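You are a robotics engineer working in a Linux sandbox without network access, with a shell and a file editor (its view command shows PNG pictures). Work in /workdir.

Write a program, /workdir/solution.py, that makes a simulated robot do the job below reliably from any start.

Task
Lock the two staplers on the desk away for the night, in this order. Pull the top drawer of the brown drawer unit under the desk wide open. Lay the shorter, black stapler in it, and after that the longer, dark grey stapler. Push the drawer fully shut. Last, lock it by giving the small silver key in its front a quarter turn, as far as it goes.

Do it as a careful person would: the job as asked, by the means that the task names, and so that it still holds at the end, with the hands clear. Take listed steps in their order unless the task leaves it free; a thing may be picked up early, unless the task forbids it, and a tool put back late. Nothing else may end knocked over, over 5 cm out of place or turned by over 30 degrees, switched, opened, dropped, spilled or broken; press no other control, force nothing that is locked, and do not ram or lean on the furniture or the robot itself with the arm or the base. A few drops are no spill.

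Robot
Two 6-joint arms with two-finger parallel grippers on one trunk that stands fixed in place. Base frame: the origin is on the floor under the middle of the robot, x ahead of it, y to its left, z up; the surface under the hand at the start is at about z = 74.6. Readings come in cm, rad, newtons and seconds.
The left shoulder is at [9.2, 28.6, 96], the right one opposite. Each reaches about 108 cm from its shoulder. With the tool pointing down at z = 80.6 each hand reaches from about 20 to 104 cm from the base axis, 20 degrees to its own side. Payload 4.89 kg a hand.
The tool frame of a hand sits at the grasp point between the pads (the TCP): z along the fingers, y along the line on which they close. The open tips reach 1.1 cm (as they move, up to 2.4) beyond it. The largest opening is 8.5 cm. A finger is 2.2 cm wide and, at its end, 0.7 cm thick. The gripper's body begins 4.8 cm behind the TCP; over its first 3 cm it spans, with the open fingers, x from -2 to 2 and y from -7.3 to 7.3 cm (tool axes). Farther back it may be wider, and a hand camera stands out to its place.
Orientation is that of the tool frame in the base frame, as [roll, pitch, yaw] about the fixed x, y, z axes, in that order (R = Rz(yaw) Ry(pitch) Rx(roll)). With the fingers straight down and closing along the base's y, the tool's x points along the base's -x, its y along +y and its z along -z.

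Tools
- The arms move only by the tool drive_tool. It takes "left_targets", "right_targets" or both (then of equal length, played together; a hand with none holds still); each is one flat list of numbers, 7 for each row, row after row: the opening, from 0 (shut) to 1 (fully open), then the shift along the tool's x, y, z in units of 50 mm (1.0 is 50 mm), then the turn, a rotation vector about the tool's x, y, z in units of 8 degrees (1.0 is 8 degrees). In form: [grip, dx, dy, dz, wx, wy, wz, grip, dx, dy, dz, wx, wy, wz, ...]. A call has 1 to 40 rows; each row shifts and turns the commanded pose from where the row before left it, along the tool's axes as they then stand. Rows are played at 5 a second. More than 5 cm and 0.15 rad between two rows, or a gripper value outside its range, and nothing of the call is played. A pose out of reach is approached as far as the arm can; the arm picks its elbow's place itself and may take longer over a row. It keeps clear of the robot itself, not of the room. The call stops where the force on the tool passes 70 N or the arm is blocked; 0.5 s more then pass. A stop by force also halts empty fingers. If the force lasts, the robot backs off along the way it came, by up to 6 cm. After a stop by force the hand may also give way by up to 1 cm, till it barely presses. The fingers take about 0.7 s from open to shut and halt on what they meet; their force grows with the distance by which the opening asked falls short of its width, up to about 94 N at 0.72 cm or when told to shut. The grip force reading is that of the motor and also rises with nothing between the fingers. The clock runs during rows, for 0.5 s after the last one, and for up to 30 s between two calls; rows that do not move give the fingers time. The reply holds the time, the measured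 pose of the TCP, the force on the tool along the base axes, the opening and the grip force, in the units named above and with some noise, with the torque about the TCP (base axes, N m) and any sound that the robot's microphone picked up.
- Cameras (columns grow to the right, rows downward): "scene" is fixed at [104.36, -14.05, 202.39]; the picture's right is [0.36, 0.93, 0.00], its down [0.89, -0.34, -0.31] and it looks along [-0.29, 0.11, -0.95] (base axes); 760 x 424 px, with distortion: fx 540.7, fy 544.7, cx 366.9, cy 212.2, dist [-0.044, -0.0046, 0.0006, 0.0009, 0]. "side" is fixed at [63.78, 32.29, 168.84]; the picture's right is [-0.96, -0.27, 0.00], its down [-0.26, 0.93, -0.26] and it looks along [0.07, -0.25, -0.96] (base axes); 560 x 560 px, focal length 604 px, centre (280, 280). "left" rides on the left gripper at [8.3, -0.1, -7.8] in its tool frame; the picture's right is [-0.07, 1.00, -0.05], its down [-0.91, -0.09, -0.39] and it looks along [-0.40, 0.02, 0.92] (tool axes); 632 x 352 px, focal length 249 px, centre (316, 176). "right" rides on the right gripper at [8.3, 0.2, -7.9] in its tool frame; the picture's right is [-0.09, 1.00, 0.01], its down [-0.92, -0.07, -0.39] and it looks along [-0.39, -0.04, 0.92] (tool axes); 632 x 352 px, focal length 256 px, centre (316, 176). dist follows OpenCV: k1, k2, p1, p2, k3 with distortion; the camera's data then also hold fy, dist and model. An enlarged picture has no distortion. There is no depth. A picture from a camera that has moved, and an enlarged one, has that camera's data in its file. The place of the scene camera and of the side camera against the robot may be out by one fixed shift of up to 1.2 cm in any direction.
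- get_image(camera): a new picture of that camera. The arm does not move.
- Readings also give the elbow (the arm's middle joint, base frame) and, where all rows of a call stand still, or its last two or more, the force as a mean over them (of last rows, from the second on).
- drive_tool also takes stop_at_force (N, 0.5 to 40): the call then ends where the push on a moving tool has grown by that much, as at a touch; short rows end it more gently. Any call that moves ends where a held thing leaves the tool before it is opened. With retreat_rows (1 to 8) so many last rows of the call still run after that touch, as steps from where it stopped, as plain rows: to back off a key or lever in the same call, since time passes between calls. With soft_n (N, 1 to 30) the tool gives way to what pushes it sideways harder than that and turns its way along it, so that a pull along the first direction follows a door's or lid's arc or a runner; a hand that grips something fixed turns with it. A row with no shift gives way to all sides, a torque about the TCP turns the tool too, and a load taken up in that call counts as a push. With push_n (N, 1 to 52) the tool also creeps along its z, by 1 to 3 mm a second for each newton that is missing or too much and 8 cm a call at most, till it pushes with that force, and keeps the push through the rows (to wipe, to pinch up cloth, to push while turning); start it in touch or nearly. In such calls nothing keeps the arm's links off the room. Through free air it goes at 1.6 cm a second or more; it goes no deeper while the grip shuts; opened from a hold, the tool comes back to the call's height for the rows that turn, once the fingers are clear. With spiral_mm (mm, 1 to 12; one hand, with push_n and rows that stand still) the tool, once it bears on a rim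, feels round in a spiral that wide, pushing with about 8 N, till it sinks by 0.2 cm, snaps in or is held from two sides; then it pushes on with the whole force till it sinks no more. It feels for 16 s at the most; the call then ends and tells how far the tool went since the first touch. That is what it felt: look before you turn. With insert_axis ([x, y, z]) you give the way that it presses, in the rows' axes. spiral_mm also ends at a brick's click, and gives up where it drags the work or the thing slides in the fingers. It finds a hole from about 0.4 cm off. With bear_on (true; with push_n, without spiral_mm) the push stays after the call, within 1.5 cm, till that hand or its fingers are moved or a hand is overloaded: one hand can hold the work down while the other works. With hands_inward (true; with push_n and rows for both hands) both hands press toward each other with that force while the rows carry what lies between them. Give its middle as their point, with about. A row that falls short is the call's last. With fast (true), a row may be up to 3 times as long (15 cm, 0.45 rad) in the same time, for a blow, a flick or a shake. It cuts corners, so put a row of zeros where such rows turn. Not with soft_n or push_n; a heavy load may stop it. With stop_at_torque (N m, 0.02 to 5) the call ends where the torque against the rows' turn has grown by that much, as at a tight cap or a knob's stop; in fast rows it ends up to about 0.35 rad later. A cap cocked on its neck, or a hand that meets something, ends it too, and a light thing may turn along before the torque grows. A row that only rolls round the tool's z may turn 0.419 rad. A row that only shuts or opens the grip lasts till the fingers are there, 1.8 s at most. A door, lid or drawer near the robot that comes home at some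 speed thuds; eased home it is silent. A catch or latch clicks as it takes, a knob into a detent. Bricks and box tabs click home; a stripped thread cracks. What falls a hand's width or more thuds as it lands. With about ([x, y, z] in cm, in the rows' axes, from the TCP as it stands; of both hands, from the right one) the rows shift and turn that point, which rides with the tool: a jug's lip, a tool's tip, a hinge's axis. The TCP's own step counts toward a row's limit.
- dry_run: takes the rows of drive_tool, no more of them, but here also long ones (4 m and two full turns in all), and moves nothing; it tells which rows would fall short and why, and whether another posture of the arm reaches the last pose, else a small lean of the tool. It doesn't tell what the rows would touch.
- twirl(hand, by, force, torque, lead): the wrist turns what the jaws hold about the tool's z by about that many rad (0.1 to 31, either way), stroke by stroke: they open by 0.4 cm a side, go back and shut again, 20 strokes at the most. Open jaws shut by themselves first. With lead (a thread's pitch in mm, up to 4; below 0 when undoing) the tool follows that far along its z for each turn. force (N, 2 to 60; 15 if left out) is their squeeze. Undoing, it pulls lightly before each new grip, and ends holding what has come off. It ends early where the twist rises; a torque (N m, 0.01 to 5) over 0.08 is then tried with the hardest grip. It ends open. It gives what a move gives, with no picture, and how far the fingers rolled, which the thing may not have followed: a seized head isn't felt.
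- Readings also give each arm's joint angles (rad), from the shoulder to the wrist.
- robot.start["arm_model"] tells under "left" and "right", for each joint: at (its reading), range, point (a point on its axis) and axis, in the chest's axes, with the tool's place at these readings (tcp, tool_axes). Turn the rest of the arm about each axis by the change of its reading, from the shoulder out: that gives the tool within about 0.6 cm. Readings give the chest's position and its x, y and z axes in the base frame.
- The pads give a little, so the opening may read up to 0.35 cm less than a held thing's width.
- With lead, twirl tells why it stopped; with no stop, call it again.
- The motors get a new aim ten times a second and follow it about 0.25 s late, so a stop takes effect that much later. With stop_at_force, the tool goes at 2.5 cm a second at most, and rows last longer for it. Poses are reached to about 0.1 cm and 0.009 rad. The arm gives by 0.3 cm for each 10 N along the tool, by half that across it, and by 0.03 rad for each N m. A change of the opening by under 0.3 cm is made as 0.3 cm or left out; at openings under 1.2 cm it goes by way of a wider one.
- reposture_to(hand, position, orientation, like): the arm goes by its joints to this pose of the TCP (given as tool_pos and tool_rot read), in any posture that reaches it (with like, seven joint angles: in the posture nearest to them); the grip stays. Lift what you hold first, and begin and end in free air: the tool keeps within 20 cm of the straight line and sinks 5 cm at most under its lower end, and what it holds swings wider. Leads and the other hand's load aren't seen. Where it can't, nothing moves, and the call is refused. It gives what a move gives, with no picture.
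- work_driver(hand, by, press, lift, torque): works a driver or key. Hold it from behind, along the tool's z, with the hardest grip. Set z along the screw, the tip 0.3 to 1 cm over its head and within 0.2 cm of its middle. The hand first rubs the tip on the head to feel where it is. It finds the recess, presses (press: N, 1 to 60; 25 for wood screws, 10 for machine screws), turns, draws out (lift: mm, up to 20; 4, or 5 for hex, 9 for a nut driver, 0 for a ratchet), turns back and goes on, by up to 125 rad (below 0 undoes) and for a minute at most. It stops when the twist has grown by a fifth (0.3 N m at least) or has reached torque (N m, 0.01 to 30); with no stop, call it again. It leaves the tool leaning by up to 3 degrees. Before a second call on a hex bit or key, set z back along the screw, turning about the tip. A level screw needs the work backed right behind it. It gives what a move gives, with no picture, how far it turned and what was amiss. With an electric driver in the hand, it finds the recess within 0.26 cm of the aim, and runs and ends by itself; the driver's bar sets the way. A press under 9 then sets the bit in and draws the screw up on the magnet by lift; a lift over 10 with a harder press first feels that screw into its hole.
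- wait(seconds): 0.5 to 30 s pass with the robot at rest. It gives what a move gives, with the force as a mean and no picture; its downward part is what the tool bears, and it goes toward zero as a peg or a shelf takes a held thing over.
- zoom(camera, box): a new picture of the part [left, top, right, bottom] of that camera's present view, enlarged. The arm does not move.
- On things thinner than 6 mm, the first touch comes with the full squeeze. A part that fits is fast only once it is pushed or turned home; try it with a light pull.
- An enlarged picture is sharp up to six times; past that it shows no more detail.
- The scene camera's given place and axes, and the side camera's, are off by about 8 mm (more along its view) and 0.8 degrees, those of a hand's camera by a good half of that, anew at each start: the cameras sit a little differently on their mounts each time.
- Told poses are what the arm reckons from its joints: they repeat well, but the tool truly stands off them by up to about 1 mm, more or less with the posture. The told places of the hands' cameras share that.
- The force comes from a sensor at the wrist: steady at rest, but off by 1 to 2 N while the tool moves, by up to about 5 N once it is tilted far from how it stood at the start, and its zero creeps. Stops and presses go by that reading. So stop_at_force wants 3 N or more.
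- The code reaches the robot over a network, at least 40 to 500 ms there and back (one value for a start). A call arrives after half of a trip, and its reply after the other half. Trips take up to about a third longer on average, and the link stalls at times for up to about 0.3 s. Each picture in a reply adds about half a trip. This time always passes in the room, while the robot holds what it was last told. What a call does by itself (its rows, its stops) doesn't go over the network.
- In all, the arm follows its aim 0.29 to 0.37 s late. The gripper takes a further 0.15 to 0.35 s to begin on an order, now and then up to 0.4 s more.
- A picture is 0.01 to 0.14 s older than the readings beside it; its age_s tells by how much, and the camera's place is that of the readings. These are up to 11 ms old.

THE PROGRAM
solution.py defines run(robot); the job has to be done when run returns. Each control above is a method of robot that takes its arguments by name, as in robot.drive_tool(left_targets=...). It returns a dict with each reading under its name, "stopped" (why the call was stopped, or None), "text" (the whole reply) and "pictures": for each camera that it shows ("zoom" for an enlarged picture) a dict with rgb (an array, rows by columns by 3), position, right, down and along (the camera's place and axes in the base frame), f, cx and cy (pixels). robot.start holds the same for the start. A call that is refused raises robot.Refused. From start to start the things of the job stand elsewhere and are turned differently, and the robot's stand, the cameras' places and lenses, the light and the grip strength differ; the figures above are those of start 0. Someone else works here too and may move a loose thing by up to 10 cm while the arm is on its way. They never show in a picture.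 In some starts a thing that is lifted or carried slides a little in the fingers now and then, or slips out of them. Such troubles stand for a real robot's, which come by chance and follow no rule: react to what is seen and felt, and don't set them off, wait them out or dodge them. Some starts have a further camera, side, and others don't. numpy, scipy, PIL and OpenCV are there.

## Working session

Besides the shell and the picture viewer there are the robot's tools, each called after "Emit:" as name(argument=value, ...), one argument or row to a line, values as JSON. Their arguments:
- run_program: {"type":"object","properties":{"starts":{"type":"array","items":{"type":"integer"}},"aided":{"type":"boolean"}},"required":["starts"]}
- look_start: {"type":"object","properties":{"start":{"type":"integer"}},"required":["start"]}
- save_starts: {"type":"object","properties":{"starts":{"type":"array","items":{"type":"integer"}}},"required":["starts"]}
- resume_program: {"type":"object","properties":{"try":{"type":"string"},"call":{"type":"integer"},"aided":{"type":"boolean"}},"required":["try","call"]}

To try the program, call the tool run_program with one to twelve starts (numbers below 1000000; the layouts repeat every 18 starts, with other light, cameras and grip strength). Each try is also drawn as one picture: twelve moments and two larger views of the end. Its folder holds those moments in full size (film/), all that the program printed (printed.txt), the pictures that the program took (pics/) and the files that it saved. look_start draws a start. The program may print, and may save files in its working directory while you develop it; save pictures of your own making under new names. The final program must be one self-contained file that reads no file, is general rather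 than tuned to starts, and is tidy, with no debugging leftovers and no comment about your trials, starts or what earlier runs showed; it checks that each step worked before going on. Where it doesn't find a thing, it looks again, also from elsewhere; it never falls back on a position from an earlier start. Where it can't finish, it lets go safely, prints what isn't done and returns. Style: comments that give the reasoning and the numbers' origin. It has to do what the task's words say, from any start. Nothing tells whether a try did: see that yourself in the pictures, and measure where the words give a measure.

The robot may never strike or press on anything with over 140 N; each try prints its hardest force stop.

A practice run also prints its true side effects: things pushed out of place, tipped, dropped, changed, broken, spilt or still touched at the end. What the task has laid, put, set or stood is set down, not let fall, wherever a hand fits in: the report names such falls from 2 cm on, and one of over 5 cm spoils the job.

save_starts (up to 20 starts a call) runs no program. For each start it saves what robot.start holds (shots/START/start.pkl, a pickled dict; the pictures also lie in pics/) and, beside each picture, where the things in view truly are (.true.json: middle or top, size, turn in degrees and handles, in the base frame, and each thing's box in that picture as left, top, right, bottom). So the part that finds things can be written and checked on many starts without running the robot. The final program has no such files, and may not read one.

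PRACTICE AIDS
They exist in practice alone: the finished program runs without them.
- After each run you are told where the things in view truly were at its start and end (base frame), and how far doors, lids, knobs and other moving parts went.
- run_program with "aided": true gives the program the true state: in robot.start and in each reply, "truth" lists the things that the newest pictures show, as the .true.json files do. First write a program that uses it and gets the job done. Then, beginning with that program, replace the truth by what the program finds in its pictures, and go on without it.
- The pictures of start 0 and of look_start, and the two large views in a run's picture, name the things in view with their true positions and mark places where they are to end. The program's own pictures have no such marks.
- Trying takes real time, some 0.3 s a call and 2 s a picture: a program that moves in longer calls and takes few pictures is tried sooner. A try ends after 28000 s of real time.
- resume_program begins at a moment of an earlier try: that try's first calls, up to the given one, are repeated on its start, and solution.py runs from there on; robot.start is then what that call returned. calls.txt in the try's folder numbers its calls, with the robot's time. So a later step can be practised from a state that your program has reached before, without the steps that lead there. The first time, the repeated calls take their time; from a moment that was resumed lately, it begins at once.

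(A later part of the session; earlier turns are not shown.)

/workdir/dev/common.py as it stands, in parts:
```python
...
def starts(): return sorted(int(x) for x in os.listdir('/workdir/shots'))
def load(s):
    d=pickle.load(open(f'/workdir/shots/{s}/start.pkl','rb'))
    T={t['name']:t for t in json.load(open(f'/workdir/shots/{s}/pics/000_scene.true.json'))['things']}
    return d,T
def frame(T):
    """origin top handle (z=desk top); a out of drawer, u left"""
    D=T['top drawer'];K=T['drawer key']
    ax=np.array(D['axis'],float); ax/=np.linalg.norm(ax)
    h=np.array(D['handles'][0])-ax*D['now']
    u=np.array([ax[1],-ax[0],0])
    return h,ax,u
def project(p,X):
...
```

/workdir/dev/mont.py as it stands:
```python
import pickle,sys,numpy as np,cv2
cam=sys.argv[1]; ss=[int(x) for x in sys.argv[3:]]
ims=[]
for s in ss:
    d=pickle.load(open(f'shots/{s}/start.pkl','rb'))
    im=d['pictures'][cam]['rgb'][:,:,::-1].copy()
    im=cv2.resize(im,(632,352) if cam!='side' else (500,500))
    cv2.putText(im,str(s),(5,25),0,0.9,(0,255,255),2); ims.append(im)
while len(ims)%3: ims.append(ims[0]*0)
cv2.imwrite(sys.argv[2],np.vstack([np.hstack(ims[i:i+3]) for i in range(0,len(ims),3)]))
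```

View /workdir/dev/sheet.png

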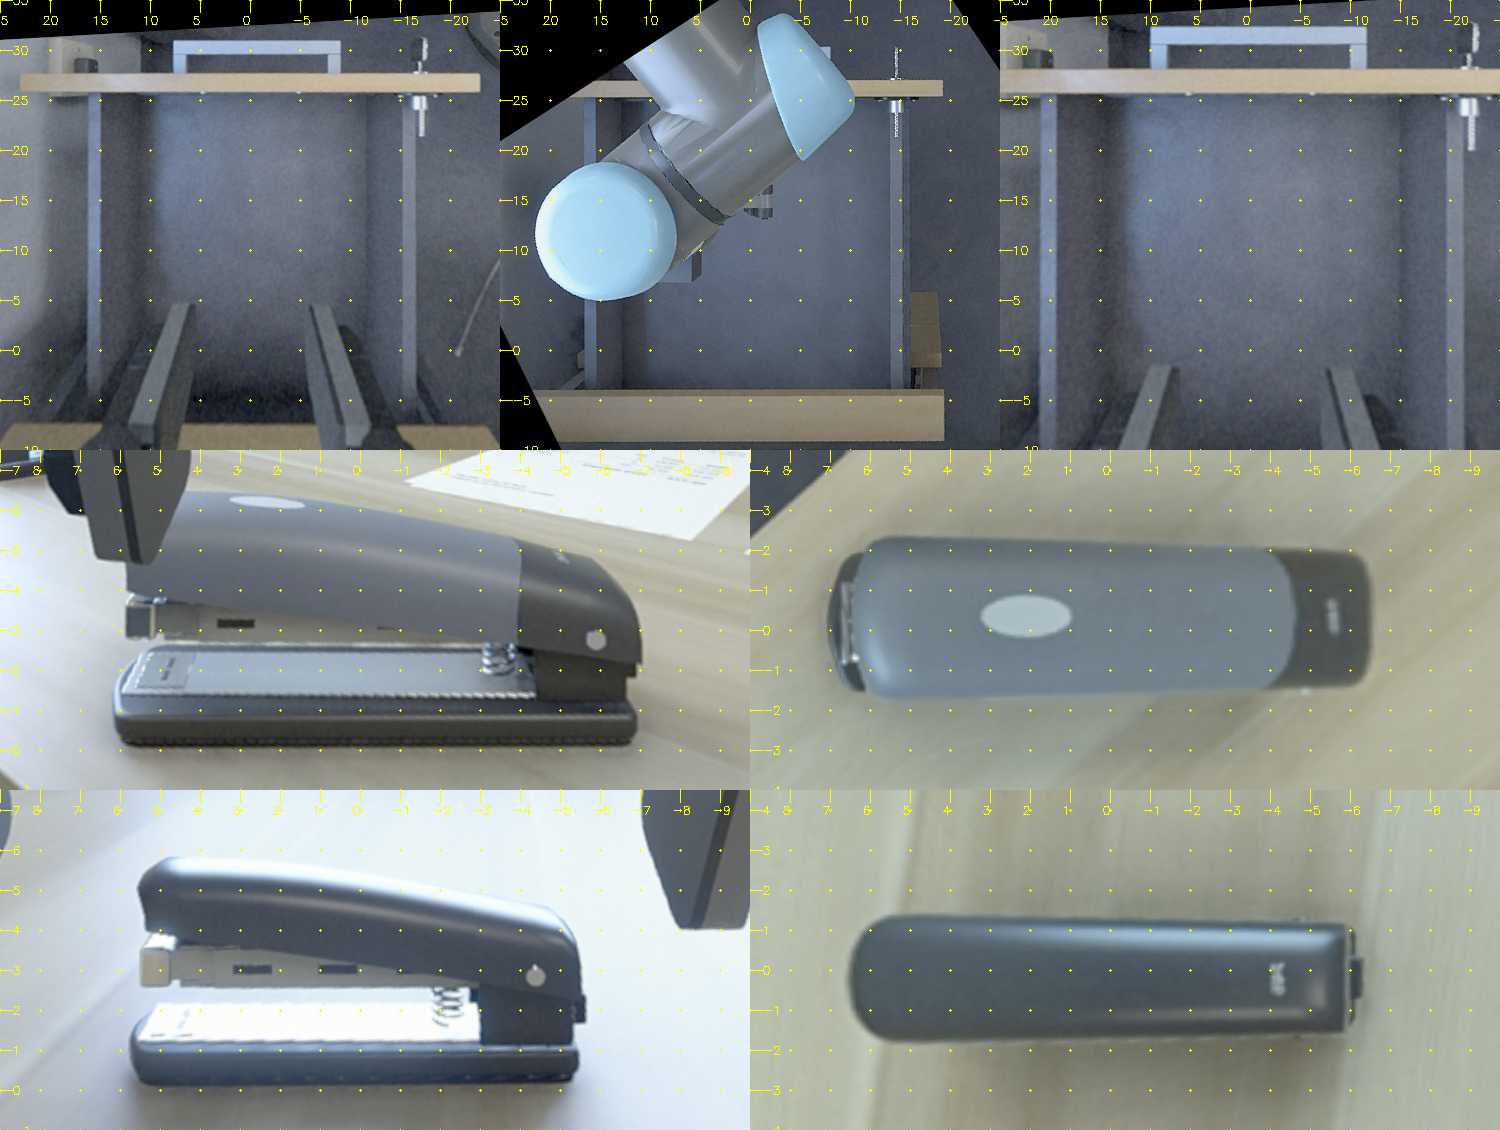

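```bash
cd /workdir; grep -o "\['stopped in row [0-9]* (.... hand): .*" runs/004_start0/printed.txt | head -3; python3 dev/mont.py right dev/m_right.png 1 3 4 9 10 11 12 15 17; python3 - <<'E'
import pickle,numpy as np,os
from scipy.spatial.transform import Rotation as Rot
np.set_printoptions(precision=2,suppress=True,linewidth=200)
o=[]
for s in os.listdir('shots'):
    d=pickle.load(open(f'shots/{s}/start.pkl','rb'))
    for h in('left','right'):
        p=d['pictures'][h];R=Rot.from_euler('xyz',d[h+'_tool_rot']).as_matrix()
        o.append([*(R.T@(p['position']-d[h+'_tool_pos'])),*(R.T@p['along']),*(R.T@p['right']),p['f']])
print(np.min(o,0),np.max(o,0),sep='\n')
P=pickle.load(open('runs/004_start0/pics.pkl','rb'))
print([p for p in P if p['name']=='grip'][0]['read']['text'])
E
```

```text
['stopped in row 10 (left hand): the torque grew by the amount asked; the commanded pose is now the measured one'] ['stopped in row 10 (left hand)']
[  7.39  -0.71  -8.22  -0.51  -0.07   0.86  -0.12   0.99  -0.1  205.5 ]
[  8.69   0.58  -7.49  -0.35   0.07   0.93   0.12   1.     0.08 260.6 ]
t: 13.4
left_tool_pos: [91.75, 27.14, 55.86]
left_tool_rot: [-2.17, 0.0, -2.295]
left_wrist_force: [0.1, -1.3, 1.6]
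left_mean force: [-1.36, 1.22, 0.36]
left_wrist_torque: [-0.36, 0.38, 1.04]
left_width: 1.56
left_finger_force: 93.4
left_joint angles: [-0.168, 1.555, 0.0, 1.061, 3.36, 0.873, 0.962]
left_elbow: [48.0, 48.4, 96.6]
right_tool_pos: [62.05, -18.62, 95.67]
right_tool_rot: [-3.142, 0.0, 3.142]
right_wrist_force: [-0.1, 0.2, 0.0]
right_mean force: [0.03, 0.03, -0.04]
right_wrist_torque: [-0.03, -0.02, -0.02]
right_width: 8.51
right_finger_force: 0.0
right_joint angles: [0.173, 0.326, 0.0, 1.676, 2.002, 1.571, 0.173]
right_elbow: [19.28, -39.0, 136.29]
left joints allow a turn about the tool's z of: [4.014, -2.094]
chest position: [-0.01, -0.01, 95.99]
chest axes: [[1.0, 0.0, 0.0001], [0.0, 1.0, 0.0], [-0.0001, 0.0, 1.0]]
```

View /workdir/dev/m_right.png

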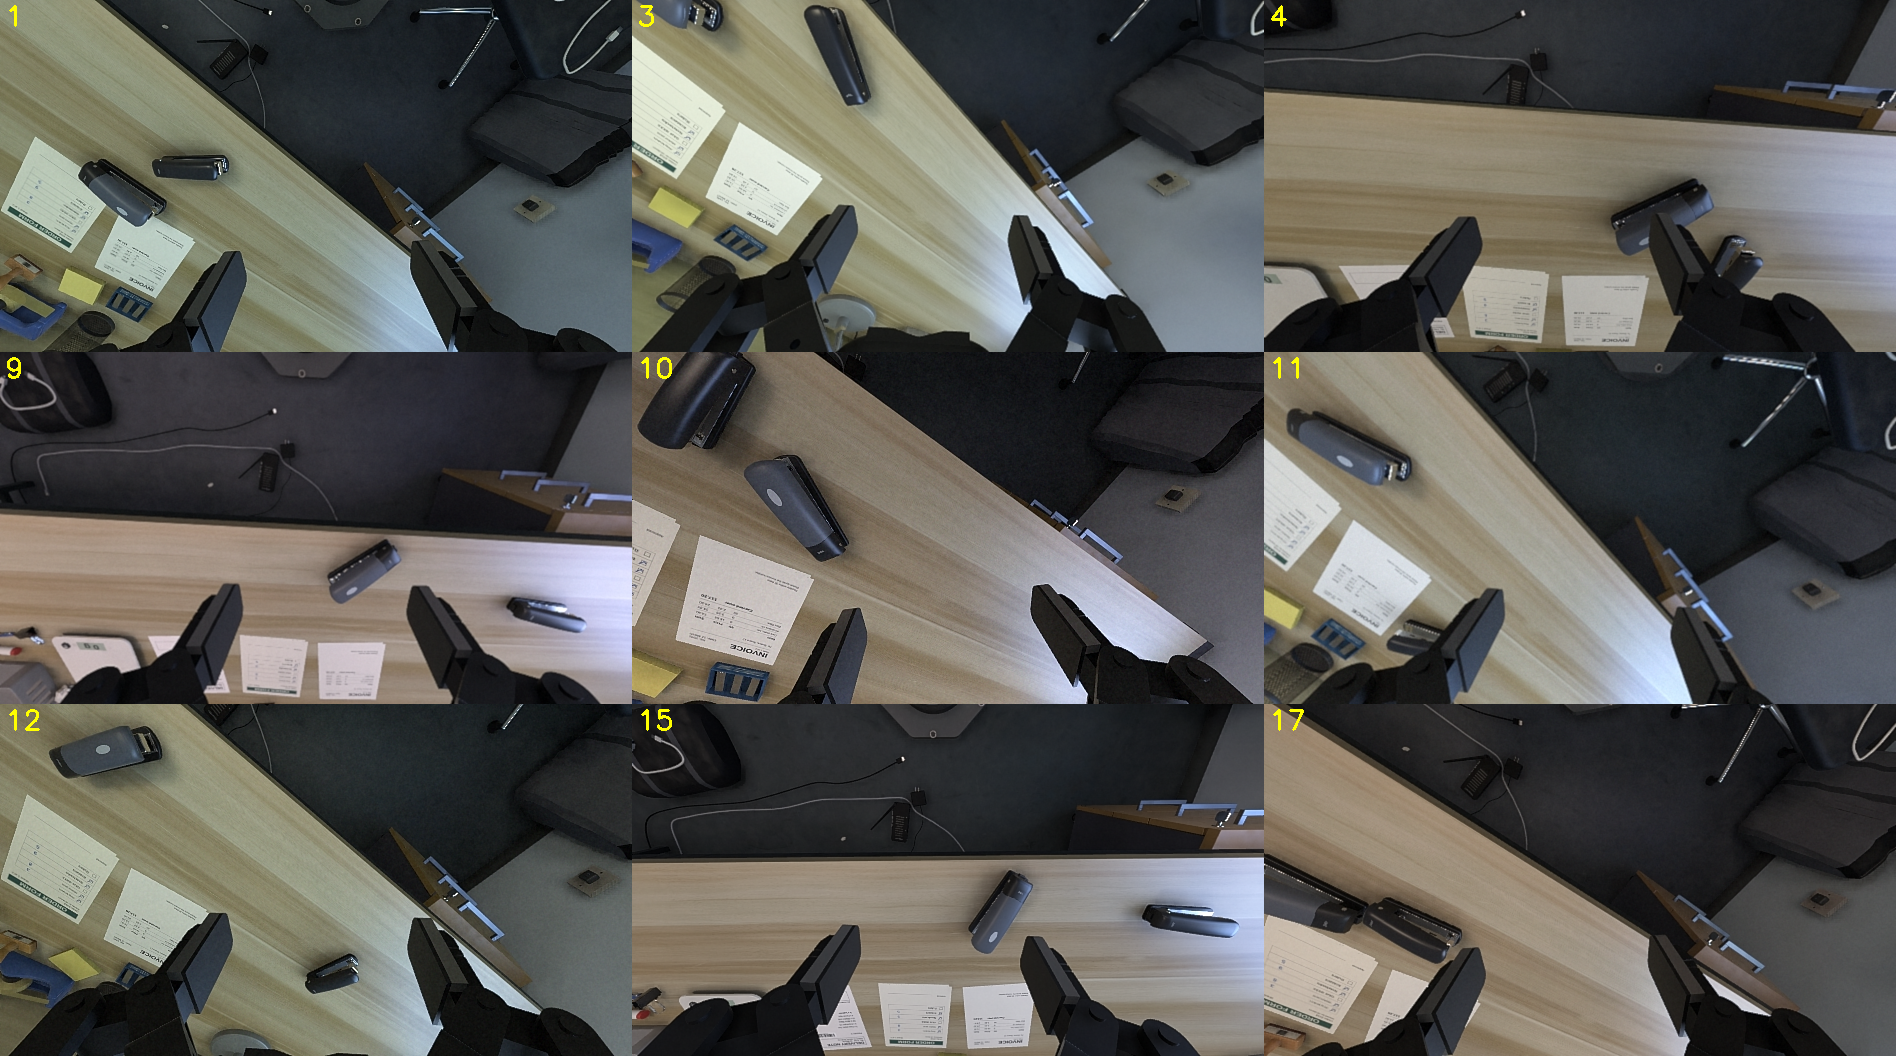

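```bash
cd /workdir; grep -o "the commanded pose now lies[^\[]*" runs/004_start0/printed.txt | sort | uniq -c | head -4; cd dev; cat > col.py <<'E'
from common import *
UP=np.array([0,0,1.])
import collections
R=collections.defaultdict(list)
for s in starts():
    d,T=load(s);h,a,u=frame(T)
    for c in('left',):
        p=d['pictures'][c]; im=cv2.GaussianBlur(p['rgb'].astype(np.float32),(0,0),.8)
        def at(X):
            uv=project(p,np.array(X)).astype(int); uv=uv[(uv[:,0]>=0)&(uv[:,0]<632)&(uv[:,1]>=0)&(uv[:,1]<352)]
            return np.median(im[uv[:,1],uv[:,0]],0) if len(uv) else np.zeros(3)
        f=at([h-2.8*a+uu*u+z*UP for uu in(-16,-13,13,16) for z in (-5,-20,-35,-45)]); hd=at([h+uu*u+z*UP for uu in(-5,0,5) for z in (0,-15,-30)])
        fl=at([h+10*a+uu*u-55*UP for uu in(-40,-50,-60)]); wl=at([h+aa*a+33*u-10*UP for aa in(5,10,15)]); dk=at([h-10*a+uu*u+19.3*UP for uu in(-50,-40,-30,-20,0)])
        w=lambda c:(c[0]-c[2])/(c[0]+c[2]+10)
        if s<22 or s in(33,51): print(s,np.round((p['position']-h)@np.stack([a,u,UP],1)),*['%s %.2f'%(x.astype(int),w(x)) for x in(f,hd,fl,wl,dk)])
E
python3 col.py
```

```text
      6 the commanded pose now lies on the row's line, as far along as the tool got 
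      6 the commanded pose now lies on the row's line, as far along as the tool got"] 
0 [ 37. -13.  56.] [55 47 34] 0.21 [61 71 90] -0.18 [44 50 62] -0.16 [ 89  95 106] -0.08 [158 166 163] -0.01
1 [ 42. -23.  50.] [59 49 39] 0.18 [62 70 85] -0.15 [42 47 55] -0.13 [100 109 124] -0.10 [172 173 167] 0.01
2 [ 40. -31.  57.] [49 39 25] 0.28 [53 54 67] -0.10 [26 28 32] -0.08 [83 84 85] -0.01 [145 132 118] 0.10
3 [ 35. -34.  58.] [65 58 40] 0.22 [68 77 97] -0.16 [37 43 49] -0.13 [69 72 71] -0.01 [178 184 169] 0.03
4 [ 18. -42.  57.] [59 52 38] 0.20 [ 85  96 123] -0.17 [37 42 48] -0.11 [69 73 80] -0.07 [143 142 135] 0.03
5 [ 35. -31.  55.] [63 53 42] 0.18 [ 84  93 123] -0.18 [43 46 55] -0.11 [103 109 123] -0.08 [167 166 164] 0.01
6 [ 46. -34.  54.] [80 64 47] 0.24 [ 93 100 119] -0.12 [55 59 62] -0.05 [108 109 119] -0.05 [183 178 169] 0.04
7 [ 39. -20.  49.] [63 55 36] 0.25 [64 74 89] -0.15 [48 55 60] -0.10 [ 99 108 109] -0.05 [162 167 149] 0.04
8 [ 43. -22.  56.] [71 60 38] 0.27 [ 82  93 102] -0.10 [52 59 56] -0.03 [108 115 106] 0.01 [194 203 169] 0.07
9 [ 11. -28.  57.] [75 66 56] 0.13 [100 116 168] -0.24 [53 53 62] -0.07 [ 99 102 112] -0.06 [182 177 175] 0.02
10 [ 41. -22.  49.] [70 65 42] 0.22 [ 84 100 127] -0.19 [41 49 54] -0.12 [111 126 131] -0.08 [206 221 196] 0.02
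11 [ 32. -16.  56.] [55 46 31] 0.24 [49 49 52] -0.03 [27 32 35] -0.10 [78 83 90] -0.06 [153 154 139] 0.05
12 [ 46. -33.  59.] [65 56 32] 0.31 [59 63 68] -0.06 [45 53 53] -0.07 [118 126 122] -0.01 [182 188 158] 0.07
13 [ 37. -24.  58.] [62 51 35] 0.25 [54 54 60] -0.04 [42 47 50] -0.08 [85 89 90] -0.03 [163 158 142] 0.07
14 [ 31. -24.  59.] [66 58 40] 0.22 [ 85  98 133] -0.21 [36 42 51] -0.16 [ 93 104 111] -0.08 [177 183 179] -0.01
15 [33. -3. 56.] [68 54 36] 0.28 [59 55 53] 0.04 [41 46 44] -0.03 [88 93 90] -0.01 [150 151 131] 0.06
16 [ 39. -20.  54.] [57 46 33] 0.24 [70 75 94] -0.14 [43 50 51] -0.08 [91 91 96] -0.03 [178 173 161] 0.05
17 [ 33. -21.  54.] [58 52 36] 0.21 [51 56 57] -0.06 [44 50 54] -0.09 [87 99 99] -0.06 [164 174 155] 0.03
18 [ 31. -18.  56.] [55 49 31] 0.25 [ 72  81 100] -0.15 [35 40 39] -0.05 [86 95 93] -0.04 [166 164 142] 0.07
19 [ 41. -28.  57.] [58 50 37] 0.20 [65 74 98] -0.19 [37 45 54] -0.17 [ 98 105 127] -0.12 [168 168 165] 0.01
20 [ 43. -14.  58.] [56 50 30] 0.26 [ 68  80 102] -0.19 [36 44 47] -0.12 [ 96 104 113] -0.08 [127 141 147] -0.07
21 [ 37. -14.  59.] [57 46 32] 0.25 [59 60 67] -0.06 [30 34 34] -0.04 [ 97  97 101] -0.02 [172 163 141] 0.10
33 [ 17. -33.  59.] [60 51 35] 0.24 [102 119 145] -0.17 [40 41 43] -0.04 [87 94 89] -0.01 [170 166 140] 0.09
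51 [  6. -36.  53.] [77 75 63] 0.09 [103 129 155] -0.19 [40 46 46] -0.06 [ 99 105 109] -0.04 [169 168 152] 0.05
```

```bash
cd /workdir/dev; cat > tri.py <<'E'
from common import *
UP=np.array([0,0,1.])
A=np.zeros((3,3));b=np.zeros(3);L=[]
for s,c,x,y in((12,'side',260,50),(17,'scene',40,250)):
    d,T=load(s);h,a,u=frame(T);p=d['pictures'][c];M=np.stack([a,u,UP])
    r=M@(p['along']+p['right']*(x-p['cx'])/p['f']+p['down']*(y-p['cy'])/p['f']); r/=np.linalg.norm(r); o=M@(p['position']-h)
    N=np.eye(3)-np.outer(r,r);A+=N;b+=N@o;L.append((N,o))
X=np.linalg.solve(A,b);print(X,[N@(X-o) for N,o in L])
ims=[]
for s in starts():
    d,T=load(s);h,a,u=frame(T)
    for c in('side','scene'):
        p=d['pictures'][c];uv=project(p,(h+X@np.stack([a,u,UP]))[None])[0];H,W=p['rgb'].shape[:2]
        if 0<uv[0]<W and 0<uv[1]<H:
            im=np.pad(p['rgb'][:,:,::-1],((80,80),(80,80),(0,0)));x,y=uv.astype(int);im=im[y:y+160,x:x+160].copy()
            cv2.circle(im,(80,80),int(10*p['f']/((h+X@np.stack([a,u,UP])-p['position'])@p['along'])),(0,255,255));ims.append(im)
cv2.imwrite('sheet.png',np.hstack(ims[:10]))
E
python3 tri.py
```

```text
[-66.31 -49.02  56.89] [array([-0.08, -0.66,  0.42]), array([ 0.08,  0.66, -0.42])]
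```

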